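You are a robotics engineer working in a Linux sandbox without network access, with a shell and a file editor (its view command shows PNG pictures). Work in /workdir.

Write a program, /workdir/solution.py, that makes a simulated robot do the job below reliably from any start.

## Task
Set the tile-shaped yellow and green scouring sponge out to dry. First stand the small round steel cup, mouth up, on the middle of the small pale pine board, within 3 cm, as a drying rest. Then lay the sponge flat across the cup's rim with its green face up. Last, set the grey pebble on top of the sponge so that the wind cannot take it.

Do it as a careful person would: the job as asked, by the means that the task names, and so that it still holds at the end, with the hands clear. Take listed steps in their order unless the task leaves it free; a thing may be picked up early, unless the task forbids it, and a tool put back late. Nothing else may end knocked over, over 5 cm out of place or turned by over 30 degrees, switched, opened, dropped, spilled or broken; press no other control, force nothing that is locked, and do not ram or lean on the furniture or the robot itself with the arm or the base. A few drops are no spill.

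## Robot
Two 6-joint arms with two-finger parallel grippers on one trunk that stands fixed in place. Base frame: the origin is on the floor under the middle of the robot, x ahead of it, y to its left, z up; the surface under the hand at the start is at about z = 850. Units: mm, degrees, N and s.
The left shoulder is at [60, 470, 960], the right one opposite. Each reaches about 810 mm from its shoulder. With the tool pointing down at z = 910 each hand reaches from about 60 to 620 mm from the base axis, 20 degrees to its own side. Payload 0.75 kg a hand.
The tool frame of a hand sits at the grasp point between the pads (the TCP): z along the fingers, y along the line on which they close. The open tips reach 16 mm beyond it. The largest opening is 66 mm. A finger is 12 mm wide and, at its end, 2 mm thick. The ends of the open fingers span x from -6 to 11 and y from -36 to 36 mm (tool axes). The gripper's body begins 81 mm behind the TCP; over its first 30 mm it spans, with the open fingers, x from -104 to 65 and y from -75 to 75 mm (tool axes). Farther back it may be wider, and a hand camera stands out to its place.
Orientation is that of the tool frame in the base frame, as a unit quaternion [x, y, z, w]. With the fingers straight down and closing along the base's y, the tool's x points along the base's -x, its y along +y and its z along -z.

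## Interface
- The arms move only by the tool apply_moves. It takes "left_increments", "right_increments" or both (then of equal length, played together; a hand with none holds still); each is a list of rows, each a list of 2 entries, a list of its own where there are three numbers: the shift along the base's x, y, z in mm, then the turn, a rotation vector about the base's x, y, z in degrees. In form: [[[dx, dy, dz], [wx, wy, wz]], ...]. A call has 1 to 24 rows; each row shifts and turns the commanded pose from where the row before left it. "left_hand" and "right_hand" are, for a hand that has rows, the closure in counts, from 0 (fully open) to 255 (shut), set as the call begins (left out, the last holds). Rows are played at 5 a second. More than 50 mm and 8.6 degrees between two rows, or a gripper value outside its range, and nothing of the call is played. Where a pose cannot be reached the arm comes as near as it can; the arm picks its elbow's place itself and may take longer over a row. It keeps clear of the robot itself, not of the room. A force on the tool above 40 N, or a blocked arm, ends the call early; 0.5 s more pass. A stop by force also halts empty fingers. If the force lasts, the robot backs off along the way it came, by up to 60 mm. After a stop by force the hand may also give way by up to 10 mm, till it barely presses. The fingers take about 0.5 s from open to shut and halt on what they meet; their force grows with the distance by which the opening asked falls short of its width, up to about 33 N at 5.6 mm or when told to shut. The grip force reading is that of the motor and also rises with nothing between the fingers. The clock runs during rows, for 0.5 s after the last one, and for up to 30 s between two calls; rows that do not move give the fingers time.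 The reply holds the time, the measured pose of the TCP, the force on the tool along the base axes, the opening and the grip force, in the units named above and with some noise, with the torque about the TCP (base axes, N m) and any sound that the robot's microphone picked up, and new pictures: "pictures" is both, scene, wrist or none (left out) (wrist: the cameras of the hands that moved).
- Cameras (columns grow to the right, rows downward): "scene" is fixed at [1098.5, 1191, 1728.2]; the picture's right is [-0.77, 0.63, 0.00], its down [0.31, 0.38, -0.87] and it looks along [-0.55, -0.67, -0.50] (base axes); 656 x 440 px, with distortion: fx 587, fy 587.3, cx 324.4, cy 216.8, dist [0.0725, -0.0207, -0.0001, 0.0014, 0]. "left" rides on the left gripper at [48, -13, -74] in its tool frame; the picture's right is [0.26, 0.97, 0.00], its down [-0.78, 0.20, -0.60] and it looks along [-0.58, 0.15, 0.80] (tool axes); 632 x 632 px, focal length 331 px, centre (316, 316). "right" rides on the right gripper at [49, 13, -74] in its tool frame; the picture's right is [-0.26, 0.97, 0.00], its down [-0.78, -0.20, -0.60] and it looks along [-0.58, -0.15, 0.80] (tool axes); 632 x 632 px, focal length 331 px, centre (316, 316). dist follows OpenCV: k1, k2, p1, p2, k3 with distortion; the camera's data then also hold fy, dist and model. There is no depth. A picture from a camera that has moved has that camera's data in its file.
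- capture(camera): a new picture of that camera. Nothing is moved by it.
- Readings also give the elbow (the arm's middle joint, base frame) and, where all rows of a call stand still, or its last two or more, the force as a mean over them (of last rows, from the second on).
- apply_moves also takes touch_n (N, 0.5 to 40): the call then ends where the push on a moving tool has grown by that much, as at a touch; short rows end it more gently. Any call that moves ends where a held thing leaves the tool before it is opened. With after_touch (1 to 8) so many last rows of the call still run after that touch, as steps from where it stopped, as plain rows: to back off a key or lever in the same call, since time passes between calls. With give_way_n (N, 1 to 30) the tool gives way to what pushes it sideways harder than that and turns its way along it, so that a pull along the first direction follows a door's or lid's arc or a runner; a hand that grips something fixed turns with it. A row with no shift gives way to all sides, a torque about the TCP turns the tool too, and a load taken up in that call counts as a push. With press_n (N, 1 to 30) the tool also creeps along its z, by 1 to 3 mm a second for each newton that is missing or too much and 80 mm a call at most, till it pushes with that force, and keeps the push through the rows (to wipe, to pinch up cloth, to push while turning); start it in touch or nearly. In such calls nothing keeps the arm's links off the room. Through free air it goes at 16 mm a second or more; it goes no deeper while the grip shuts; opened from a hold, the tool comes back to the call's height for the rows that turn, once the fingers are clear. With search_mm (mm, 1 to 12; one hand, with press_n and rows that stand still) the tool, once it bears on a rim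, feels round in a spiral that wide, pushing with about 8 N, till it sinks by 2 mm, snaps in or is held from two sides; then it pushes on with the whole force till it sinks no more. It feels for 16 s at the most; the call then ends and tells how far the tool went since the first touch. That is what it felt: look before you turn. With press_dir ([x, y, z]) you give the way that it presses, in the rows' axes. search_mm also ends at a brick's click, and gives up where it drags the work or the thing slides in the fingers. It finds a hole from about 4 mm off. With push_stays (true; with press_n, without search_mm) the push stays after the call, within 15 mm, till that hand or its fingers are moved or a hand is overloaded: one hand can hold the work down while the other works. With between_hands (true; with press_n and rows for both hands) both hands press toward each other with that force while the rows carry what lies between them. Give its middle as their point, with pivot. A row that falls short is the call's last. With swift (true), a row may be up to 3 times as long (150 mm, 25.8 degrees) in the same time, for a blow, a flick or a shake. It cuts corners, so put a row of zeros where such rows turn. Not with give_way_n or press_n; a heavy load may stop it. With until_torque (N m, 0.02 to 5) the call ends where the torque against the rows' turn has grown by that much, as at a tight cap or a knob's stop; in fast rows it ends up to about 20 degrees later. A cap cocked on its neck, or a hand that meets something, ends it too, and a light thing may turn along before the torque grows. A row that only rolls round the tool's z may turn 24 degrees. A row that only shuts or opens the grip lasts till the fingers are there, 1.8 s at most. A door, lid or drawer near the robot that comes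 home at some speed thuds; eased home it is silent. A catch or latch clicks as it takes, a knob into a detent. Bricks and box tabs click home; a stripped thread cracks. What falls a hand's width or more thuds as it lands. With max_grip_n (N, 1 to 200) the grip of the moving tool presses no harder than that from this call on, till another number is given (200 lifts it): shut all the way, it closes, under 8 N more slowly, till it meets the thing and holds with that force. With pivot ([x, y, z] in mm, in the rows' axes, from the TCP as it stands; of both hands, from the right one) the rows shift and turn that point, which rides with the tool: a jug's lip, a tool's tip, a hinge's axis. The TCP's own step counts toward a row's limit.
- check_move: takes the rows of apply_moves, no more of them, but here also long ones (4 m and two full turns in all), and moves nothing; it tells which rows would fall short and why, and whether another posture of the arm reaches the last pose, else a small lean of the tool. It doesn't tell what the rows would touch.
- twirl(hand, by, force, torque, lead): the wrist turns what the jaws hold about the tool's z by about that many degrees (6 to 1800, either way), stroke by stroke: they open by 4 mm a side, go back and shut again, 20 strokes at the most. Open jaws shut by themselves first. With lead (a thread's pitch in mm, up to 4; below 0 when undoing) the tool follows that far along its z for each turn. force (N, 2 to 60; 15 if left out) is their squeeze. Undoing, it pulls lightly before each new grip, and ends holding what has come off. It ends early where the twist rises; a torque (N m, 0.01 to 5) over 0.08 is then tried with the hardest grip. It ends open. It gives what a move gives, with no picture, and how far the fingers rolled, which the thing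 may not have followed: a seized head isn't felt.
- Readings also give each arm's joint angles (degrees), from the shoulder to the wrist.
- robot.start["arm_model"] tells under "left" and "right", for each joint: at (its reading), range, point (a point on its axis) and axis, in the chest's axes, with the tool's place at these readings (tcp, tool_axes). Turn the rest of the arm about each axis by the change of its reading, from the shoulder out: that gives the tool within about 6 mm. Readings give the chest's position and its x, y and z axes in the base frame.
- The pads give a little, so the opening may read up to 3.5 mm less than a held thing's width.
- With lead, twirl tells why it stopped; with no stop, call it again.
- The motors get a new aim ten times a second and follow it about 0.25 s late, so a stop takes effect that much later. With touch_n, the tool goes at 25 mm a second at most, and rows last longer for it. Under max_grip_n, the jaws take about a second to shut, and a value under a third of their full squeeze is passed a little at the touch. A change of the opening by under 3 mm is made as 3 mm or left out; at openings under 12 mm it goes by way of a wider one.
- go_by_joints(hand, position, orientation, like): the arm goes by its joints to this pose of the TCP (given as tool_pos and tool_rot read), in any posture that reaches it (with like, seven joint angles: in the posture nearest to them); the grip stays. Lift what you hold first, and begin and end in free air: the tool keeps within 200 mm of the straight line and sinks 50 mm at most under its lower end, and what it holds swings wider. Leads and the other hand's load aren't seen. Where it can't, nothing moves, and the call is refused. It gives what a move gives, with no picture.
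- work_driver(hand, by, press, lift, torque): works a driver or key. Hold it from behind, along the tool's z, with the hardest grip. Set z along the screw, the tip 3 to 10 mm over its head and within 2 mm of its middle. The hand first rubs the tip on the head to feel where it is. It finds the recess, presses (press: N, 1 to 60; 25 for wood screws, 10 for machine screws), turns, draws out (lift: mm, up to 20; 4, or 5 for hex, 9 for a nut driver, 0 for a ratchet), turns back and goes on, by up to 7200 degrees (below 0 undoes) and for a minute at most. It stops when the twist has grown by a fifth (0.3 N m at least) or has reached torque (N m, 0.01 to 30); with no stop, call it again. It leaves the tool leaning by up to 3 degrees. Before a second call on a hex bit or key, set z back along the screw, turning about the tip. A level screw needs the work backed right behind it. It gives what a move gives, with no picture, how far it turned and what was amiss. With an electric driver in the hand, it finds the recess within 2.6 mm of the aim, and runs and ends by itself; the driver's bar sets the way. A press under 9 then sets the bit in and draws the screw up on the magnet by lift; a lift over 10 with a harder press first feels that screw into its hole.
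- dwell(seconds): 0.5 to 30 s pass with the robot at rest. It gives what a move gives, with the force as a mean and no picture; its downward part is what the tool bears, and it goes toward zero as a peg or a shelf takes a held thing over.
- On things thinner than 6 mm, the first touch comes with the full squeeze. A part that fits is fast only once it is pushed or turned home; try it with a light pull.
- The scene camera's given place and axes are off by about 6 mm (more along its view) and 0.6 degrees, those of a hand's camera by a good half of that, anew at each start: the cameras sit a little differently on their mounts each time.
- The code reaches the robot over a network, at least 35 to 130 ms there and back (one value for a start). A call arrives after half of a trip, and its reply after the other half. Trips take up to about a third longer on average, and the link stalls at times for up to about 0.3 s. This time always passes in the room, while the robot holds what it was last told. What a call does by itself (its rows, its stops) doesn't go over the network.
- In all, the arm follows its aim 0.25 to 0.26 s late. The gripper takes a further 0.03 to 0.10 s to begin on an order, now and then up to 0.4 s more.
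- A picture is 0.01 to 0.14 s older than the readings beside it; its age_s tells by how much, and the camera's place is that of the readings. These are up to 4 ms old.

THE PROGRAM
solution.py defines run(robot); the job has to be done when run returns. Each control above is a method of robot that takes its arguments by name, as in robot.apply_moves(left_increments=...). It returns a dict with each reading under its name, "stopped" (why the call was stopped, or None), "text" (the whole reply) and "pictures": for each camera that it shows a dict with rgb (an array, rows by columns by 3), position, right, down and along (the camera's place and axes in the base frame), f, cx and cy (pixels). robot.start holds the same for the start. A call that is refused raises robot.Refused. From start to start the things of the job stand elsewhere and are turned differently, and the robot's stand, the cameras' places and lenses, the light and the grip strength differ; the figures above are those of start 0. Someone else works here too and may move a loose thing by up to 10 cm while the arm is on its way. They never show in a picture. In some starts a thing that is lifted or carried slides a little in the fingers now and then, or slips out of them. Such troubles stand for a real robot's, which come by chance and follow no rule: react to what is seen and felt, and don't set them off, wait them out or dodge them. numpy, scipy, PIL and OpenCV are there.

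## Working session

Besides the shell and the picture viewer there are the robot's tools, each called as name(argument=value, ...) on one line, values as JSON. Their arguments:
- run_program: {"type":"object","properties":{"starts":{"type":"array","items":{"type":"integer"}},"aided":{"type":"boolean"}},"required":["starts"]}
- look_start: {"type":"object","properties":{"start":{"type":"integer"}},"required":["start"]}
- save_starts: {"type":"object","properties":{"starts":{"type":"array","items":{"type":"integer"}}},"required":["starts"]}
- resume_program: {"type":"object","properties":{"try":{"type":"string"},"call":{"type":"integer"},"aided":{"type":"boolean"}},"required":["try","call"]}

Start 0 reads:
time: 0.0
left_tool_pos: [295.9, 748.7, 1091.5]
left_tool_rot: [0.0, 1.0, -0.014, -0.011]
left_wrist_force: [0.2, 0.1, 0.2]
left_wrist_torque: [-0.02, 0.08, -0.04]
left_grip_width: 66.0
left_grasp_force: 0.0
left_joint angles: [-49.7, 2.9, 0.0, 80.5, 0.0, 98.7, -49.8]
left_elbow: [107.9, 527.1, 1256.9]
right_tool_pos: [345.2, -78.5, 1035.0]
right_tool_rot: [0.0, 1.0, -0.005, -0.004]
right_wrist_force: [-0.5, -0.4, 0.4]
right_wrist_torque: [0.06, -0.02, -0.03]
right_grip_width: 66.0
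right_grasp_force: 0.0
right_joint angles: [53.9, 26.9, 0.0, 56.5, 0.0, 97.3, 53.9]
right_elbow: [170.9, -316.9, 1199.9]
chest position: [0.1, 0.0, 959.9]
chest axes: [[1.0, 0.0, 0.0], [0.0, 1.0, 0.0], [0.0, 0.0, 1.0]]
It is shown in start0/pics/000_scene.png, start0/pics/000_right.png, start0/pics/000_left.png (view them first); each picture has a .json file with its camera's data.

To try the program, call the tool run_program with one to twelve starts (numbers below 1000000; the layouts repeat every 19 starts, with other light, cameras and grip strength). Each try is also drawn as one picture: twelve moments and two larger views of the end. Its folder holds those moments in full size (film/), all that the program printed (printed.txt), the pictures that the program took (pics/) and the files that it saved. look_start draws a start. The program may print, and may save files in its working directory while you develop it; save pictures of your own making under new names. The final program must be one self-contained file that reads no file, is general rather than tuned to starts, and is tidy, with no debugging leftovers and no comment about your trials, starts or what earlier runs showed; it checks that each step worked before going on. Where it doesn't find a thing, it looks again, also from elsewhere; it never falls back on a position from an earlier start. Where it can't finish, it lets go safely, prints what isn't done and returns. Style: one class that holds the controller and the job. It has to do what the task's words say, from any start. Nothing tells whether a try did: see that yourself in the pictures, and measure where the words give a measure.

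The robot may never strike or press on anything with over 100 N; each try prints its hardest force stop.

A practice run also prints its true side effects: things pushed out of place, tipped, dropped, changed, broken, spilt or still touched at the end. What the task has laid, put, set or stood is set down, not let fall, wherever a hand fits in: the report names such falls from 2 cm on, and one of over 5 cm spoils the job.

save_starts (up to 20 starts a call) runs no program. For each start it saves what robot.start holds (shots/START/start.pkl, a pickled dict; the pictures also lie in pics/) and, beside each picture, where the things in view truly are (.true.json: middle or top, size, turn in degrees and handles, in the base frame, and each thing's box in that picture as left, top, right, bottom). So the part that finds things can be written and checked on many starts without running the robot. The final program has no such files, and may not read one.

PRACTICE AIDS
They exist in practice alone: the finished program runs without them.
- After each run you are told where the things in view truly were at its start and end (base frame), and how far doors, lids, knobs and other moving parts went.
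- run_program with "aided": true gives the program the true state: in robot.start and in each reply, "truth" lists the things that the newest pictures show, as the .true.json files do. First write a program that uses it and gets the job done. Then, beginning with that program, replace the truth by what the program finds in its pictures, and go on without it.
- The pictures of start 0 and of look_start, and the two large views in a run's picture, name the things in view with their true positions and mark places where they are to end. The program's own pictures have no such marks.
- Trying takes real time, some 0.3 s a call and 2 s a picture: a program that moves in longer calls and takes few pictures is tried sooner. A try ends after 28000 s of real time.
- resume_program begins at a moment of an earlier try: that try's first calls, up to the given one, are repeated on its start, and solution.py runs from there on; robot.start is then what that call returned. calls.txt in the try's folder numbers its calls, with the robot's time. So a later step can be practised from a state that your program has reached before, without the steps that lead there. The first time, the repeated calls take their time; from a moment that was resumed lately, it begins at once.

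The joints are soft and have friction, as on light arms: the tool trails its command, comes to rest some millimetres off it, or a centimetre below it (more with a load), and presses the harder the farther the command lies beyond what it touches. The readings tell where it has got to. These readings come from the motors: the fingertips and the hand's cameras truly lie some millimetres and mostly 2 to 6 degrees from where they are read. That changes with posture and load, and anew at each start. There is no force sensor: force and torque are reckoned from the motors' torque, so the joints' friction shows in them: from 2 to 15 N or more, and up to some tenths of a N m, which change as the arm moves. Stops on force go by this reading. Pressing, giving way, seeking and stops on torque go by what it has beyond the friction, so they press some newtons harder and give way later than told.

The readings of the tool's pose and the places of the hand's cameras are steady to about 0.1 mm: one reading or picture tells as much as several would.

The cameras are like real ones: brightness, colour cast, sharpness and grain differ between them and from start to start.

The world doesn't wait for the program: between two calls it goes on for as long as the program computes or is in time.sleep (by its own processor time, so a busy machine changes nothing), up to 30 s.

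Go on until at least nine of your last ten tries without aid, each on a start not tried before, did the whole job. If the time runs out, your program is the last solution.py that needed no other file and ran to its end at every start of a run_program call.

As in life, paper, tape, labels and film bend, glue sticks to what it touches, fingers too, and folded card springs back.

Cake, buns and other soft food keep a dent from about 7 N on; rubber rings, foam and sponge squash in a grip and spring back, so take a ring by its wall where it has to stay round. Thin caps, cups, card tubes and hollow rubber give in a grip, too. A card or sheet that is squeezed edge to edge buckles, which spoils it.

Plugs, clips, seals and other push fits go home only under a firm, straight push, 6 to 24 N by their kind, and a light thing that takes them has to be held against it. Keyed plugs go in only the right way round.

```bash
cd /workdir; ls -laR . | head -50; for f in start0/pics/*.json; do echo $f; cat $f; echo; done; nproc; free -g; python3 -c "import cv2, scipy, numpy; print(cv2.__version__, scipy.__version__, numpy.__version__)"; pip list 2>/dev/null
```

```text
.:
total 16
drwxr-xr-x  4 agent agent 4096 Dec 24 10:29 .
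drwxr-xr-x 22 root  root  4096 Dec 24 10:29 ..
drwxr-xr-x  2 agent agent 4096 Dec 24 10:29 pics
drwxr-xr-x  3 agent agent 4096 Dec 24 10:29 start0

./pics:
total 8
drwxr-xr-x 2 agent agent 4096 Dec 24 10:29 .
drwxr-xr-x 4 agent agent 4096 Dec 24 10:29 ..

./start0:
total 12
drwxr-xr-x 3 agent agent 4096 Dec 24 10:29 .
drwxr-xr-x 4 agent agent 4096 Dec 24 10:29 ..
drwxr-xr-x 2 agent agent 4096 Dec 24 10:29 pics

./start0/pics:
total 1680
drwxr-xr-x 2 agent agent   4096 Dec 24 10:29 .
drwxr-xr-x 3 agent agent   4096 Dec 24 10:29 ..
-rw-r--r-- 1 agent agent    197 Jan  1  1970 000_left.json
-rw-r--r-- 1 agent agent 556626 Jan  1  1970 000_left.png
-rw-r--r-- 1 agent agent    198 Jan  1  1970 000_right.json
-rw-r--r-- 1 agent agent 602790 Jan  1  1970 000_right.png
-rw-r--r-- 1 agent agent    277 Jan  1  1970 000_scene.json
-rw-r--r-- 1 agent agent 536171 Jan  1  1970 000_scene.png
start0/pics/000_left.json
{"position": [248.4, 737.7, 1166.7], "right": [-0.2579, 0.9659, -0.0199], "down": [0.7898, 0.2226, 0.5715], "along": [0.5564, 0.1317, -0.8204], "f": 331.0, "cx": 316.0, "cy": 316.0, "age_s": 0.034}
start0/pics/000_right.json
{"position": [297.0, -64.9, 1108.7], "right": [0.2539, 0.9671, -0.0131], "down": [0.7818, -0.1973, 0.5915], "along": [0.5695, -0.1605, -0.8061], "f": 331.0, "cx": 316.0, "cy": 316.0, "age_s": 0.016}
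start0/pics/000_scene.json
{"position": [1098.5, 1191.0, 1728.2], "right": [-0.7745, 0.6325, 0.0], "down": [0.3135, 0.3838, -0.8686], "along": [-0.5494, -0.6727, -0.4956], "f": 587.0, "cx": 324.4, "cy": 216.8, "fy": 587.3, "dist": [0.0725, -0.0207, -0.0001, 0.0014, 0], "model": "radial", "age_s": 0.015}
2
               total        used        free      shared  buff/cache   available
Mem:               3           0           3           0           0           3
Swap:              0           0           0
4.12.0 1.16.1 2.3.5
```

View /workdir/start0/pics/000_scene.png

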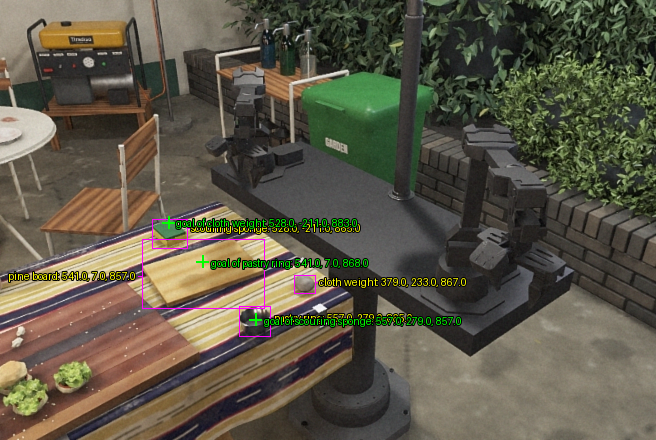

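View /workdir/start0/pics/000_right.png

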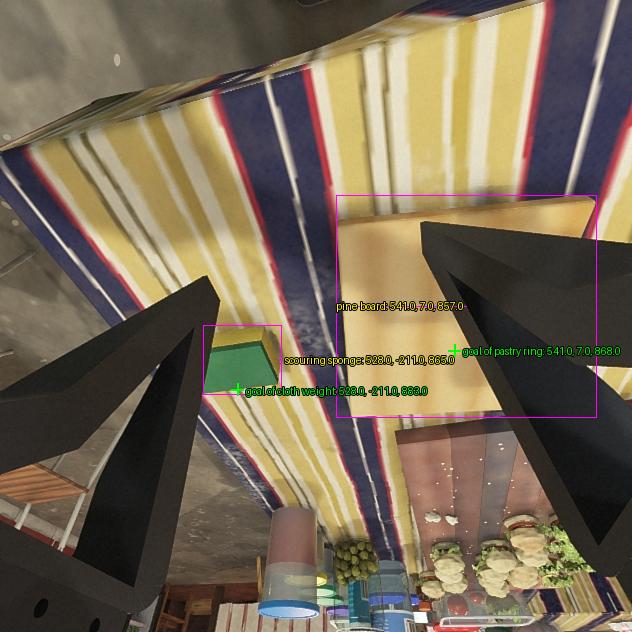

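View /workdir/start0/pics/000_left.png

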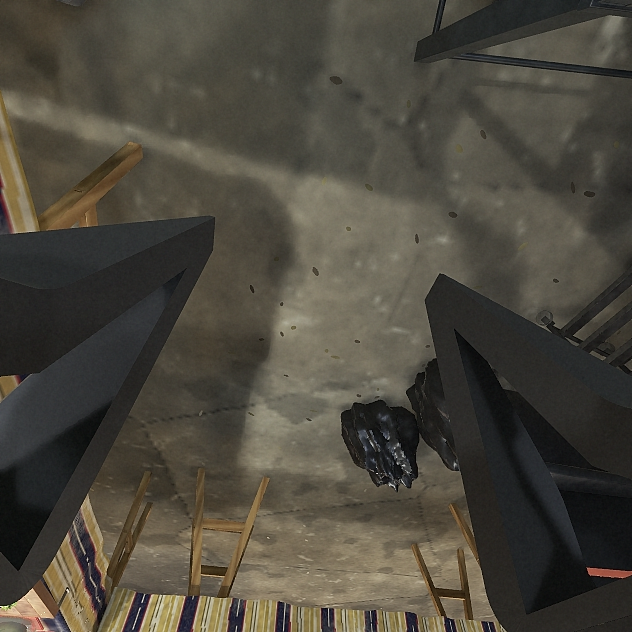

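save_starts(starts=[0,1,2,3,4,5,6,7,8,9,10,11,12,13,14,15,16,17,18,19])

```text
shots/0: start.pkl, pics/000_scene.true.json, pics/000_right.true.json, pics/000_left.true.json
shots/1: start.pkl, pics/000_scene.true.json, pics/000_right.true.json, pics/000_left.true.json
shots/2: start.pkl, pics/000_scene.true.json, pics/000_right.true.json, pics/000_left.true.json
shots/3: start.pkl, pics/000_scene.true.json, pics/000_right.true.json, pics/000_left.true.json
shots/4: start.pkl, pics/000_scene.true.json, pics/000_right.true.json, pics/000_left.true.json
shots/5: start.pkl, pics/000_scene.true.json, pics/000_right.true.json, pics/000_left.true.json
shots/6: start.pkl, pics/000_scene.true.json, pics/000_right.true.json, pics/000_left.true.json
shots/7: start.pkl, pics/000_scene.true.json, pics/000_right.true.json, pics/000_left.true.json
shots/8: start.pkl, pics/000_scene.true.json, pics/000_right.true.json, pics/000_left.true.json
shots/9: start.pkl, pics/000_scene.true.json, pics/000_right.true.json, pics/000_left.true.json
shots/10: start.pkl, pics/000_scene.true.json, pics/000_right.true.json, pics/000_left.true.json
shots/11: start.pkl, pics/000_scene.true.json, pics/000_right.true.json, pics/000_left.true.json
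shots/12: start.pkl, pics/000_scene.true.json, pics/000_right.true.json, pics/000_left.true.json
shots/13: start.pkl, pics/000_scene.true.json, pics/000_right.true.json, pics/000_left.true.json
shots/14: start.pkl, pics/000_scene.true.json, pics/000_right.true.json, pics/000_left.true.json
shots/15: start.pkl, pics/000_scene.true.json, pics/000_right.true.json, pics/000_left.true.json
shots/16: start.pkl, pics/000_scene.true.json, pics/000_right.true.json, pics/000_left.true.json
shots/17: start.pkl, pics/000_scene.true.json, pics/000_right.true.json, pics/000_left.true.json
shots/18: start.pkl, pics/000_scene.true.json, pics/000_right.true.json, pics/000_left.true.json
shots/19: start.pkl, pics/000_scene.true.json, pics/000_right.true.json, pics/000_left.true.json
```

```bash
cd /workdir; ls -R shots/0; cat shots/0/pics/*.true.json; python3 -c "
import pickle,pprint
s=pickle.load(open('shots/0/start.pkl','rb'))
for k,v in s.items():
    if k=='pictures':
        for c,p in v.items(): print(c,{a:(b if a!='rgb' else b.shape) for a,b in p.items()})
    else: print(k); pprint.pprint(v,width=160)
"
```

```text
shots/0:
pics
start.pkl

shots/0/pics:
000_left.json
000_left.png
000_left.true.json
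000_right.json
000_right.png
000_right.true.json
000_scene.json
000_scene.png
000_scene.true.json
{"time_s": 0.0, "things": [{"name": "pastry ring", "centre": [557.0, 279.0, 865.0], "size": [72.0, 62.0, 31.0], "yaw": -51.0, "tilt": 0, "foot_top_z": [850.0, 881.0]}, {"name": "pine board", "centre": [541.0, 7.0, 857.0], "size": [190.0, 260.0, 15.0], "yaw": -96.0, "tilt": 0, "foot_top_z": [850.0, 865.0]}, {"name": "scouring sponge", "centre": [528.0, -211.0, 865.0], "corners": [[499.0, -167.0, 879.0], [499.0, -255.0, 879.0], [557.0, -255.0, 879.0], [557.0, -167.0, 879.0]], "top_z": 880.0}, {"name": "cloth weight", "centre": [379.0, 233.0, 867.0], "size": [60.0, 50.0, 35.0], "yaw": 81.0, "tilt": 0, "foot_top_z": [850.0, 885.0]}]}{"time_s": 0.0, "things": [{"name": "pastry ring", "centre": [557.0, 279.0, 865.0], "size": [72.0, 62.0, 31.0], "yaw": -51.0, "tilt": 0, "foot_top_z": [850.0, 881.0]}, {"name": "pine board", "centre": [541.0, 7.0, 857.0], "size": [190.0, 260.0, 15.0], "yaw": -96.0, "tilt": 0, "foot_top_z": [850.0, 865.0], "box": [336, 195, 596, 417]}, {"name": "scouring sponge", "centre": [528.0, -211.0, 865.0], "corners": [[499.0, -167.0, 879.0], [499.0, -255.0, 879.0], [557.0, -255.0, 879.0], [557.0, -167.0, 879.0]], "top_z": 880.0, "box": [203, 325, 281, 394]}, {"name": "cloth weight", "centre": [379.0, 233.0, 867.0], "size": [60.0, 50.0, 35.0], "yaw": 81.0, "tilt": 0, "foot_top_z": [850.0, 885.0]}]}{"time_s": 0.0, "things": [{"name": "pastry ring", "centre": [557.0, 279.0, 865.0], "size": [72.0, 62.0, 31.0], "yaw": -51.0, "tilt": 0, "foot_top_z": [850.0, 881.0], "box": [239, 306, 270, 336]}, {"name": "pine board", "centre": [541.0, 7.0, 857.0], "size": [190.0, 260.0, 15.0], "yaw": -96.0, "tilt": 0, "foot_top_z": [850.0, 865.0], "box": [142, 239, 264, 308]}, {"name":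 "scouring sponge", "centre": [528.0, -211.0, 865.0], "corners": [[499.0, -167.0, 879.0], [499.0, -255.0, 879.0], [557.0, -255.0, 879.0], [557.0, -167.0, 879.0]], "top_z": 880.0, "box": [152, 219, 187, 248]}, {"name": "cloth weight", "centre": [379.0, 233.0, 867.0], "size": [60.0, 50.0, 35.0], "yaw": 81.0, "tilt": 0, "foot_top_z": [850.0, 885.0], "box": [294, 275, 315, 293]}]}stopped
None
text
('time: 0.0\n'
 'left_tool_pos: [295.9, 748.7, 1091.5]\n'
 'left_tool_rot: [0.0, 1.0, -0.014, -0.011]\n'
 'left_wrist_force: [0.2, 0.1, 0.2]\n'
 'left_wrist_torque: [-0.02, 0.08, -0.04]\n'
 'left_grip_width: 66.0\n'
 'left_grasp_force: 0.0\n'
 'left_joint angles: [-49.7, 2.9, 0.0, 80.5, 0.0, 98.7, -49.8]\n'
 'left_elbow: [107.9, 527.1, 1256.9]\n'
 'right_tool_pos: [345.2, -78.5, 1035.0]\n'
 'right_tool_rot: [0.0, 1.0, -0.005, -0.004]\n'
 'right_wrist_force: [-0.5, -0.4, 0.4]\n'
 'right_wrist_torque: [0.06, -0.02, -0.03]\n'
 'right_grip_width: 66.0\n'
 'right_grasp_force: 0.0\n'
 'right_joint angles: [53.9, 26.9, 0.0, 56.5, 0.0, 97.3, 53.9]\n'
 'right_elbow: [170.9, -316.9, 1199.9]\n'
 'chest position: [0.1, 0.0, 959.9]\n'
 'chest axes: [[1.0, 0.0, 0.0], [0.0, 1.0, 0.0], [0.0, 0.0, 1.0]]')
time
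0.0
left_tool_pos
[295.9, 748.7, 1091.5]
left_tool_rot
[0.0, 1.0, -0.014, -0.011]
left_wrist_force
[0.2, 0.1, 0.2]
left_wrist_torque
[-0.02, 0.08, -0.04]
left_grip_width
66.0
left_grasp_force
0.0
left_joint angles
[-49.7, 2.9, 0.0, 80.5, 0.0, 98.7, -49.8]
left_elbow
[107.9, 527.1, 1256.9]
right_tool_pos
[345.2, -78.5, 1035.0]
right_tool_rot
[0.0, 1.0, -0.005, -0.004]
right_wrist_force
[-0.5, -0.4, 0.4]
right_wrist_torque
[0.06, -0.02, -0.03]
right_grip_width
66.0
right_grasp_force
0.0
right_joint angles
[53.9, 26.9, 0.0, 56.5, 0.0, 97.3, 53.9]
right_elbow
[170.9, -316.9, 1199.9]
chest position
[0.1, 0.0, 959.9]
chest axes
[[1.0, 0.0, 0.0], [0.0, 1.0, 0.0], [0.0, 0.0, 1.0]]
scene {'position': array([1098.5, 1191. , 1728.2]), 'right': array([-0.7745,  0.6325,  0.    ]), 'down': array([ 0.3135,  0.3838, -0.8686]), 'along': array([-0.5494, -0.6727, -0.4956]), 'f': 587.0, 'cx': 324.4, 'cy': 216.8, 'fy': 587.3, 'dist': array([ 0.0725, -0.0207, -0.0001,  0.0014,  0.    ]), 'model': 'radial', 'age_s': 0.015, 'rgb': (440, 656, 3)}
right {'position': array([ 297. ,  -64.9, 1108.7]), 'right': array([ 0.2539,  0.9671, -0.0131]), 'down': array([ 0.7818, -0.1973,  0.5915]), 'along': array([ 0.5695, -0.1605, -0.8061]), 'f': 331.0, 'cx': 316.0, 'cy': 316.0, 'age_s': 0.016, 'rgb': (632, 632, 3)}
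left {'position': array([ 248.4,  737.7, 1166.7]), 'right': array([-0.2579,  0.9659, -0.0199]), 'down': array([0.7898, 0.2226, 0.5715]), 'along': array([ 0.5564,  0.1317, -0.8204]), 'f': 331.0, 'cx': 316.0, 'cy': 316.0, 'age_s': 0.034, 'rgb': (632, 632, 3)}
arm_model
{'left': {'at': [-49.74, 2.85, 0.0, 80.53, -0.04, 98.68, -49.78],
          'axis': [[0.0, 0.0, -1.0],
                   [-0.7631, 0.6463, 0.0],
                   [0.0, 0.0, 0.0],
                   [-0.7631, 0.6463, 0.0],
                   [-0.642, -0.758, -0.1152],
                   [-0.7632, 0.6462, 0.0006],
                   [0.0238, 0.0272, 0.9993]],
          'point': [[60.0, 470.0, -48.0],
                    [60.0, 470.0, 0.0],
                    [60.0, 470.0, 0.0],
                    [108.1, 526.8, 296.7],
                    [236.5, 678.4, 319.7],
                    [300.7, 754.2, 331.2],
                    [298.2, 751.3, 226.5]],
          'range': [[-175.0, 175.0], [-104.0, 70.0], [0.0, 0.0], [2.0, 178.0], [-175.0, 175.0], [-105.0, 126.0], [-175.0, 175.0]],
          'slides': [False, False, False, False, False, False, False],
          'tcp': [296.0, 748.8, 131.6],
          'tool_axes': [[-0.9997, 0.0001, 0.023], [-0.0005, 0.9996, -0.0272], [-0.023, -0.0272, -0.9994]]},
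 'right': {'at': [53.95, 26.93, 0.0, 56.54, 0.03, 97.33, 53.86],
           'axis': [[0.0, 0.0, 1.0],
                    [-0.8085, 0.5885, 0.0],
                    [0.0, 0.0, 0.0],
                    [-0.8085, 0.5885, 0.0],
                    [0.5847, 0.8032, 0.1137],
                    [-0.8085, 0.5885, 0.0005],
                    [-0.0086, -0.0109, -0.9999]],
           'point': [[60.0, -470.0, -48.1],
                     [60.0, -470.0, 0.0],
                     [60.0, -470.0, 0.0],
                     [171.2, -317.2, 240.5],
                     [288.2, -156.6, 263.2],
                     [346.6, -76.2, 274.6],
                     [345.7, -77.4, 169.9]],
           'range': [[-175.0, 175.0], [-104.0, 70.0], [0.0, 0.0], [2.0, 178.0], [-175.0, 175.0], [-105.0, 126.0], [-175.0, 175.0]],
           'slides': [False, False, False, False, False, False, False],
           'tcp': [345.0, -78.4, 74.9],
           'tool_axes': [[-1.0, -0.0008, 0.0078], [-0.0009, 0.9999, -0.0109], [-0.0078, -0.0109, -0.9999]]}}
```

```bash
cd /workdir; cat > summ.py <<'E'
import pickle,json,numpy as np,cv2
for i in range(20):
    s=pickle.load(open(f'shots/{i}/start.pkl','rb'))
    t=json.load(open(f'shots/{i}/pics/000_scene.true.json'))['things']
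    print(i,'L',s['left_tool_pos'],'R',s['right_tool_pos'],'chest',s['chest position'],'sh',s['arm_model']['left']['point'][1],'cam',s['pictures']['scene']['position'],s['pictures']['scene']['f'])
    for o in t:
        if 'corners' in o:
            c=np.array(o['corners']); 
            print('    ',o['name'],o['centre'],[round(np.linalg.norm(c[k]-c[k-1])) for k in range(4)],round(np.degrees(np.arctan2(*(c[1]-c[0])[1::-1]))),o['top_z'],c[:,2],{k:v for k,v in o.items() if k not in('name','centre','corners','top_z')})
        else: print('    ',{k:v for k,v in o.items()})
ims=[cv2.imread(f'shots/{i}/pics/000_scene.png') for i in range(20)]
for j in range(0,20,4):
    g=ims[j:j+4]
    g=[cv2.resize(x,(656,440)) for x in g]
    cv2.imwrite(f'pics/m{j}.png',np.vstack([np.hstack(g[:2]),np.hstack(g[2:])]))
E
python3 summ.py
```

```text
0 L [295.9, 748.7, 1091.5] R [345.2, -78.5, 1035.0] chest [0.1, 0.0, 959.9] sh [60.0, 470.0, 0.0] cam [1098.5 1191.  1728.2] 587.0
     {'name': 'pastry ring', 'centre': [557.0, 279.0, 865.0], 'size': [72.0, 62.0, 31.0], 'yaw': -51.0, 'tilt': 0, 'foot_top_z': [850.0, 881.0], 'box': [239, 306, 270, 336]}
     {'name': 'pine board', 'centre': [541.0, 7.0, 857.0], 'size': [190.0, 260.0, 15.0], 'yaw': -96.0, 'tilt': 0, 'foot_top_z': [850.0, 865.0], 'box': [142, 239, 264, 308]}
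     scouring sponge [528.0, -211.0, 865.0] [58, 88, 58, 88] -90 880.0 [879. 879. 879. 879.] {'box': [152, 219, 187, 248]}
     {'name': 'cloth weight', 'centre': [379.0, 233.0, 867.0], 'size': [60.0, 50.0, 35.0], 'yaw': 81.0, 'tilt': 0, 'foot_top_z': [850.0, 885.0], 'box': [294, 275, 315, 293]}
1 L [329.6, 713.7, 1022.4] R [318.7, -155.0, 1036.5] chest [-0.1, 0.0, 959.9] sh [60.0, 470.0, 0.0] cam [1122.7 -185.9 1701.5] 523.6
     {'name': 'pastry ring', 'centre': [677.0, 215.0, 865.0], 'size': [72.0, 62.0, 31.0], 'yaw': -144.0, 'tilt': 0, 'foot_top_z': [850.0, 881.0], 'box': [436, 281, 476, 319]}
     {'name': 'pine board', 'centre': [553.0, -38.0, 857.0], 'size': [190.0, 260.0, 15.0], 'yaw': 96.0, 'tilt': 0, 'foot_top_z': [850.0, 865.0], 'box': [236, 226, 381, 366]}
     scouring sponge [408.0, -333.0, 865.0] [59, 87, 59, 87] -54 880.0 [879. 879. 879. 879.] {'box': [109, 245, 169, 299]}
     {'name': 'cloth weight', 'centre': [490.0, 232.0, 867.0], 'size': [60.0, 50.0, 35.0], 'yaw': -108.0, 'tilt': 0, 'foot_top_z': [850.0, 885.0], 'box': [403, 218, 433, 239]}
2 L [348.6, 690.5, 1023.8] R [360.6, -211.0, 1036.7] chest [-0.1, 0.1, 959.9] sh [60.0, 470.0, 0.0] cam [ 873.3  498.7 1796.9] 525.6
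     {'name': 'pastry ring', 'centre': [597.0, 109.0, 865.0], 'size': [72.0, 62.0, 31.0], 'yaw': -150.0, 'tilt': 0, 'foot_top_z': [850.0, 881.0], 'box': [182, 346, 222, 388]}
     {'name': 'pine board', 'centre': [448.0, -117.0, 857.0], 'size': [190.0, 260.0, 15.0], 'yaw': -81.0, 'tilt': 0, 'foot_top_z': [850.0, 865.0], 'box': [84, 211, 225, 332]}
     scouring sponge [340.0, -303.0, 865.0] [88, 58, 88, 58] -7 880.0 [879. 879. 879. 879.] {'box': [100, 182, 149, 222]}
     {'name': 'cloth weight', 'centre': [415.0, 239.0, 867.0], 'size': [60.0, 50.0, 35.0], 'yaw': 23.0, 'tilt': 0, 'foot_top_z': [850.0, 885.0], 'box': [299, 305, 324, 332]}
3 L [346.0, 695.7, 1055.1] R [367.7, -199.6, 1036.8] chest [-0.2, 0.1, 960.1] sh [60.0, 470.0, 0.0] cam [1087.5  117.9 1783.8] 457.2
     {'name': 'pastry ring', 'centre': [487.0, 180.0, 865.0], 'size': [72.0, 62.0, 31.0], 'yaw': -21.0, 'tilt': 0, 'foot_top_z': [850.0, 881.0], 'box': [336, 250, 366, 280]}
     {'name': 'pine board', 'centre': [478.0, -82.0, 857.0], 'size': [190.0, 260.0, 15.0], 'yaw': 25.0, 'tilt': 0, 'foot_top_z': [850.0, 865.0], 'box': [178, 218, 307, 318]}
     scouring sponge [509.0, -337.0, 865.0] [88, 58, 88, 58] -78 880.0 [879. 879. 879. 879.] {'box': [113, 252, 146, 294]}
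     {'name': 'cloth weight', 'centre': [381.0, 165.0, 867.0], 'size': [60.0, 50.0, 35.0], 'yaw': 31.0, 'tilt': 0, 'foot_top_z': [850.0, 885.0], 'box': [333, 221, 353, 240]}
4 L [330.0, 713.2, 1023.2] R [318.4, -155.7, 1036.0] chest [0.0, -0.2, 960.1] sh [60.0, 470.0, 0.0] cam [1035.8   72.8 1848.2] 468.4
     {'name': 'pastry ring', 'centre': [554.0, 212.0, 865.0], 'size': [72.0, 62.0, 31.0], 'yaw': 36.0, 'tilt': 0, 'foot_top_z': [850.0, 881.0], 'box': [356, 268, 388, 299]}
     {'name': 'pine board', 'centre': [465.0, -19.0, 857.0], 'size': [190.0, 260.0, 15.0], 'yaw': -122.0, 'tilt': 0, 'foot_top_z': [850.0, 865.0], 'box': [205, 203, 331, 321]}
     scouring sponge [549.0, -333.0, 865.0] [58, 87, 58, 87] -62 880.0 [879. 879. 879. 879.] {'box': [101, 274, 155, 320]}
     {'name': 'cloth weight', 'centre': [439.0, 213.0, 867.0], 'size': [60.0, 50.0, 35.0], 'yaw': -158.0, 'tilt': 0, 'foot_top_z': [850.0, 885.0], 'box': [356, 231, 377, 254]}
5 L [344.8, 695.5, 1024.2] R [267.8, -112.3, 1102.7] chest [-0.1, 0.1, 960.1] sh [60.0, 470.0, 0.0] cam [ 707.9  852.3 1645.3] 473.4
     {'name': 'pastry ring', 'centre': [580.0, 144.0, 865.0], 'size': [72.0, 62.0, 31.0], 'yaw': -35.0, 'tilt': 0, 'foot_top_z': [850.0, 881.0], 'box': [183, 266, 219, 299]}
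     {'name': 'pine board', 'centre': [396.0, -77.0, 857.0], 'size': [190.0, 260.0, 15.0], 'yaw': -161.0, 'tilt': 0, 'foot_top_z': [850.0, 865.0], 'box': [179, 165, 300, 245]}
     scouring sponge [377.0, -293.0, 865.0] [58, 87, 58, 87] -10 880.0 [879. 879. 879. 879.] {'box': [196, 144, 232, 170]}
     {'name': 'cloth weight', 'centre': [481.0, 155.0, 867.0], 'size': [60.0, 50.0, 35.0], 'yaw': 143.0, 'tilt': 0, 'foot_top_z': [850.0, 885.0], 'box': [233, 259, 260, 279]}
6 L [278.6, 762.0, 1070.8] R [350.8, -48.3, 1034.3] chest [-0.2, -0.1, 959.8] sh [60.0, 470.0, 0.0] cam [ 957.3  666.7 1766.7] 577.5
     {'name': 'pastry ring', 'centre': [625.0, 296.0, 865.0], 'size': [72.0, 62.0, 31.0], 'yaw': -107.0, 'tilt': 0, 'foot_top_z': [850.0, 881.0], 'box': [324, 367, 368, 411]}
     {'name': 'pine board', 'centre': [578.0, 30.0, 857.0], 'size': [190.0, 260.0, 15.0], 'yaw': 175.0, 'tilt': 0, 'foot_top_z': [850.0, 865.0], 'box': [209, 223, 356, 353]}
     scouring sponge [360.0, -153.0, 865.0] [58, 88, 58, 88] -78 880.0 [879. 879. 879. 879.] {'box': [291, 168, 336, 206]}
     {'name': 'cloth weight', 'centre': [400.0, 221.0, 867.0], 'size': [60.0, 50.0, 35.0], 'yaw': 27.0, 'tilt': 0, 'foot_top_z': [850.0, 885.0], 'box': [399, 285, 425, 310]}
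7 L [342.7, 697.8, 1021.7] R [352.8, -225.5, 1079.6] chest [0.0, 0.2, 960.1] sh [60.0, 470.0, 0.0] cam [1094.5  170.7 1664.4] 473.4
     {'name': 'pastry ring', 'centre': [541.0, 185.0, 865.0], 'size': [72.0, 62.0, 31.0], 'yaw': -172.0, 'tilt': 0, 'foot_top_z': [850.0, 881.0], 'box': [308, 296, 345, 332]}
     {'name': 'pine board', 'centre': [447.0, -107.0, 857.0], 'size': [190.0, 260.0, 15.0], 'yaw': 79.0, 'tilt': 0, 'foot_top_z': [850.0, 865.0], 'box': [118, 231, 251, 343]}
     scouring sponge [375.0, -289.0, 865.0] [58, 88, 58, 88] -10 880.0 [879. 879. 879. 879.] {'box': [88, 234, 138, 276]}
     {'name': 'cloth weight', 'centre': [351.0, 132.0, 867.0], 'size': [60.0, 50.0, 35.0], 'yaw': 75.0, 'tilt': 0, 'foot_top_z': [850.0, 885.0], 'box': [290, 236, 316, 255]}
8 L [344.8, 695.2, 1022.4] R [307.3, -176.5, 1099.6] chest [-0.2, -0.0, 960.1] sh [60.0, 470.0, 0.0] cam [ 651.7  647.1 1837.4] 587.0
     {'name': 'pastry ring', 'centre': [495.0, 188.0, 865.0], 'size': [72.0, 62.0, 31.0], 'yaw': -17.0, 'tilt': 0, 'foot_top_z': [850.0, 881.0], 'box': [285, 349, 325, 391]}
     {'name': 'pine board', 'centre': [438.0, -95.0, 857.0], 'size': [190.0, 260.0, 15.0], 'yaw': 110.0, 'tilt': 0, 'foot_top_z': [850.0, 865.0], 'box': [206, 193, 356, 314]}
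     scouring sponge [341.0, -327.0, 865.0] [59, 88, 58, 89] -36 880.0 [879. 879. 879. 879.] {'box': [265, 148, 308, 181]}
     {'name': 'cloth weight', 'centre': [340.0, 181.0, 867.0], 'size': [60.0, 50.0, 35.0], 'yaw': -111.0, 'tilt': 0, 'foot_top_z': [850.0, 885.0], 'box': [367, 323, 395, 354]}
9 L [317.7, 726.2, 1027.5] R [327.6, -134.3, 1035.7] chest [0.1, -0.2, 960.1] sh [60.0, 470.0, 0.0] cam [ 925.1 -270.7 1766.4] 467.5
     {'name': 'pastry ring', 'centre': [644.0, 195.0, 865.0], 'size': [72.0, 62.0, 31.0], 'yaw': -111.0, 'tilt': 0, 'foot_top_z': [850.0, 881.0], 'box': [430, 246, 464, 280]}
     {'name': 'pine board', 'centre': [406.0, 18.0, 857.0], 'size': [190.0, 260.0, 15.0], 'yaw': 101.0, 'tilt': 0, 'foot_top_z': [850.0, 865.0], 'box': [250, 168, 387, 288]}
     scouring sponge [580.0, -268.0, 865.0] [87, 58, 87, 58] -66 880.0 [879. 879. 879. 879.] {'box': [206, 324, 265, 381]}
     {'name': 'cloth weight', 'centre': [384.0, 239.0, 867.0], 'size': [60.0, 50.0, 35.0], 'yaw': -72.0, 'tilt': 0, 'foot_top_z': [850.0, 885.0], 'box': [378, 165, 400, 185]}
10 L [334.7, 710.7, 1081.4] R [367.7, -200.3, 1036.3] chest [0.0, -0.0, 960.1] sh [60.0, 470.0, 0.0] cam [ 592.5  899.  1706.8] 419.6
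     {'name': 'pastry ring', 'centre': [547.0, 239.0, 865.0], 'size': [72.0, 62.0, 31.0], 'yaw': 16.0, 'tilt': 0, 'foot_top_z': [850.0, 881.0], 'box': [249, 253, 279, 282]}
     {'name': 'pine board', 'centre': [525.0, -42.0, 857.0], 'size': [190.0, 260.0, 15.0], 'yaw': -144.0, 'tilt': 0, 'foot_top_z': [850.0, 865.0], 'box': [200, 161, 308, 235]}
     scouring sponge [521.0, -346.0, 865.0] [89, 57, 87, 58] -83 880.0 [879. 879. 879. 879.] {'box': [223, 124, 255, 147]}
     {'name': 'cloth weight', 'centre': [378.0, 167.0, 867.0], 'size': [60.0, 50.0, 35.0], 'yaw': -15.0, 'tilt': 0, 'foot_top_z': [850.0, 885.0], 'box': [311, 225, 333, 242]}
11 L [315.8, 728.3, 1023.3] R [318.5, -154.8, 1035.9] chest [-0.1, 0.2, 960.1] sh [60.0, 470.0, 0.0] cam [ -47.3  789.7 1729.7] 417.9
     {'name': 'pastry ring', 'centre': [539.0, 247.0, 865.0], 'size': [72.0, 62.0, 31.0], 'yaw': -161.0, 'tilt': 0, 'foot_top_z': [850.0, 881.0], 'box': [271, 206, 296, 230]}
     {'name': 'pine board', 'centre': [433.0, -62.0, 857.0], 'size': [190.0, 260.0, 15.0], 'yaw': 0.0, 'tilt': 0, 'foot_top_z': [850.0, 865.0], 'box': [328, 145, 426, 218]}
     scouring sponge [566.0, -279.0, 865.0] [88, 57, 87, 57] -85 880.0 [879. 879. 879. 879.] {'box': [364, 116, 397, 140]}
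     {'name': 'cloth weight', 'centre': [392.0, 250.0, 867.0], 'size': [60.0, 50.0, 35.0], 'yaw': 91.0, 'tilt': 0, 'foot_top_z': [850.0, 885.0], 'box': [314, 235, 334, 254]}
12 L [333.7, 120.1, 1035.4] R [318.1, -156.9, 1086.3] chest [0.0, 0.2, 960.0] sh [60.0, 470.0, 0.0] cam [ 890.7  554.  1433.1] 587.0
     {'name': 'pastry ring', 'centre': [494.0, 161.0, 865.0], 'size': [72.0, 62.0, 31.0], 'yaw': 138.0, 'tilt': 0, 'foot_top_z': [850.0, 881.0], 'box': [354, 354, 410, 410]}
     {'name': 'pine board', 'centre': [598.0, -107.0, 857.0], 'size': [190.0, 260.0, 15.0], 'yaw': -98.0, 'tilt': 0, 'foot_top_z': [850.0, 865.0], 'box': [108, 254, 316, 385]}
     scouring sponge [595.0, -288.0, 865.0] [58, 88, 58, 88] -23 880.0 [879. 879. 879. 879.] {'box': [134, 232, 192, 271]}
     {'name': 'cloth weight', 'centre': [391.0, 250.0, 867.0], 'size': [60.0, 50.0, 35.0], 'yaw': -156.0, 'tilt': 0, 'foot_top_z': [850.0, 885.0], 'box': [467, 370, 508, 413]}
13 L [332.7, 711.9, 1047.3] R [314.6, -162.8, 1036.6] chest [-0.1, 0.0, 960.2] sh [60.0, 470.0, 0.0] cam [1347.3  182.  1516.5] 482.3
     {'name': 'pastry ring', 'centre': [541.0, 199.0, 865.0], 'size': [72.0, 62.0, 31.0], 'yaw': -27.0, 'tilt': 0, 'foot_top_z': [850.0, 881.0], 'box': [329, 265, 363, 296]}
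     {'name': 'pine board', 'centre': [512.0, -33.0, 857.0], 'size': [190.0, 260.0, 15.0], 'yaw': 124.0, 'tilt': 0, 'foot_top_z': [850.0, 865.0], 'box': [179, 230, 307, 326]}
     scouring sponge [566.0, -305.0, 865.0] [88, 58, 88, 58] -66 880.0 [879. 879. 879. 879.] {'box': [87, 260, 123, 304]}
     {'name': 'cloth weight', 'centre': [352.0, 175.0, 867.0], 'size': [60.0, 50.0, 35.0], 'yaw': -39.0, 'tilt': 0, 'foot_top_z': [850.0, 885.0], 'box': [325, 224, 347, 241]}
14 L [281.4, 72.1, 1087.6] R [347.2, -283.0, 1068.0] chest [0.1, -0.0, 960.1] sh [60.0, 470.0, 0.0] cam [ 915.6 -172.5 1556.2] 519.1
     {'name': 'pastry ring', 'centre': [487.0, 139.0, 865.0], 'size': [72.0, 62.0, 31.0], 'yaw': 28.0, 'tilt': 0, 'foot_top_z': [850.0, 881.0], 'box': [465, 264, 513, 310]}
     {'name': 'pine board', 'centre': [458.0, -154.0, 857.0], 'size': [190.0, 260.0, 15.0], 'yaw': -85.0, 'tilt': 0, 'foot_top_z': [850.0, 865.0], 'box': [228, 224, 381, 391]}
     scouring sponge [335.0, -368.0, 865.0] [88, 58, 88, 58] -27 880.0 [879. 879. 879. 879.] {'box': [127, 223, 198, 275]}
     {'name': 'cloth weight', 'centre': [347.0, 106.0, 867.0], 'size': [60.0, 50.0, 35.0], 'yaw': 0.0, 'tilt': 0, 'foot_top_z': [850.0, 885.0], 'box': [425, 209, 454, 238]}
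15 L [346.2, 695.9, 1064.6] R [262.3, -123.5, 1076.4] chest [0.0, 0.1, 960.0] sh [60.0, 470.0, 0.0] cam [1254.7  491.  1502.7] 461.8
     {'name': 'pastry ring', 'centre': [579.0, 121.0, 865.0], 'size': [72.0, 62.0, 31.0], 'yaw': 48.0, 'tilt': 0, 'foot_top_z': [850.0, 881.0], 'box': [249, 289, 284, 320]}
     {'name': 'pine board', 'centre': [448.0, -82.0, 857.0], 'size': [190.0, 260.0, 15.0], 'yaw': 85.0, 'tilt': 0, 'foot_top_z': [850.0, 865.0], 'box': [149, 223, 275, 300]}
     scouring sponge [577.0, -297.0, 865.0] [87, 58, 87, 58] -77 880.0 [879. 879. 879. 879.] {'box': [82, 249, 130, 284]}
     {'name': 'cloth weight', 'centre': [460.0, 176.0, 867.0], 'size': [60.0, 50.0, 35.0], 'yaw': -84.0, 'tilt': 0, 'foot_top_z': [850.0, 885.0], 'box': [298, 268, 324, 288]}
16 L [319.7, 726.9, 1088.3] R [338.6, -102.5, 1035.4] chest [-0.1, 0.2, 960.1] sh [60.0, 470.0, 0.0] cam [1154.3  -47.  1671.1] 518.0
     {'name': 'pastry ring', 'centre': [617.0, 218.0, 865.0], 'size': [72.0, 62.0, 31.0], 'yaw': 111.0, 'tilt': 0, 'foot_top_z': [850.0, 881.0], 'box': [368, 268, 406, 306]}
     {'name': 'pine board', 'centre': [531.0, -28.0, 857.0], 'size': [190.0, 260.0, 15.0], 'yaw': 50.0, 'tilt': 0, 'foot_top_z': [850.0, 865.0], 'box': [170, 219, 324, 356]}
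     scouring sponge [491.0, -253.0, 865.0] [59, 88, 59, 88] -81 880.0 [879. 879. 879. 879.] {'box': [100, 261, 159, 310]}
     {'name': 'cloth weight', 'centre': [327.0, 194.0, 867.0], 'size': [60.0, 50.0, 35.0], 'yaw': -127.0, 'tilt': 0, 'foot_top_z': [850.0, 885.0], 'box': [321, 179, 348, 198]}
17 L [321.1, 724.4, 1060.9] R [327.2, -136.0, 1035.6] chest [0.1, 0.0, 960.1] sh [60.0, 470.0, 0.0] cam [1039.3  -94.9 1768.1] 512.0
     {'name': 'pastry ring', 'centre': [571.0, 215.0, 865.0], 'size': [72.0, 62.0, 31.0], 'yaw': -27.0, 'tilt': 0, 'foot_top_z': [850.0, 881.0], 'box': [382, 238, 417, 273]}
     {'name': 'pine board', 'centre': [572.0, -41.0, 857.0], 'size': [190.0, 260.0, 15.0], 'yaw': 116.0, 'tilt': 0, 'foot_top_z': [850.0, 865.0], 'box': [198, 226, 359, 376]}
     scouring sponge [505.0, -241.0, 865.0] [89, 58, 89, 58] -68 880.0 [879. 879. 879. 879.] {'box': [141, 264, 196, 321]}
     {'name': 'cloth weight', 'centre': [434.0, 167.0, 867.0], 'size': [60.0, 50.0, 35.0], 'yaw': -24.0, 'tilt': 0, 'foot_top_z': [850.0, 885.0], 'box': [342, 198, 365, 222]}
18 L [353.6, 684.3, 1029.7] R [301.8, -185.6, 1093.1] chest [0.0, 0.1, 959.9] sh [60.0, 470.0, 0.0] cam [1018.2  538.6 1702.3] 516.5
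     {'name': 'pastry ring', 'centre': [655.0, 116.0, 865.0], 'size': [72.0, 62.0, 31.0], 'yaw': 104.0, 'tilt': 0, 'foot_top_z': [850.0, 881.0], 'box': [175, 348, 216, 390]}
     {'name': 'pine board', 'centre': [476.0, -87.0, 857.0], 'size': [190.0, 260.0, 15.0], 'yaw': -67.0, 'tilt': 0, 'foot_top_z': [850.0, 865.0], 'box': [103, 225, 225, 322]}
     scouring sponge [345.0, -328.0, 865.0] [59, 88, 59, 88] -29 880.0 [879. 879. 879. 879.] {'box': [98, 183, 146, 218]}
     {'name': 'cloth weight', 'centre': [327.0, 179.0, 867.0], 'size': [60.0, 50.0, 35.0], 'yaw': 16.0, 'tilt': 0, 'foot_top_z': [850.0, 885.0], 'box': [299, 249, 322, 271]}
19 L [340.7, 243.3, 1076.1] R [348.1, -64.5, 1034.6] chest [0.2, -0.0, 960.0] sh [60.0, 470.0, 0.0] cam [ 847.5  551.8 1513.1] 516.2
     {'name': 'pastry ring', 'centre': [557.0, 279.0, 865.0], 'size': [72.0, 62.0, 31.0], 'yaw': -51.0, 'tilt': 0, 'foot_top_z': [850.0, 881.0], 'box': [347, 366, 400, 421]}
     {'name': 'pine board', 'centre': [541.0, 7.0, 857.0], 'size': [190.0, 260.0, 15.0], 'yaw': -96.0, 'tilt': 0, 'foot_top_z': [850.0, 865.0], 'box': [178, 222, 364, 357]}
     scouring sponge [528.0, -211.0, 865.0] [58, 88, 58, 88] -90 880.0 [879. 879. 879. 879.] {'box': [188, 191, 239, 236]}
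     {'name': 'cloth weight', 'centre': [379.0, 233.0, 867.0], 'size': [60.0, 50.0, 35.0], 'yaw': 81.0, 'tilt': 0, 'foot_top_z': [850.0, 885.0], 'box': [418, 294, 453, 326]}
```

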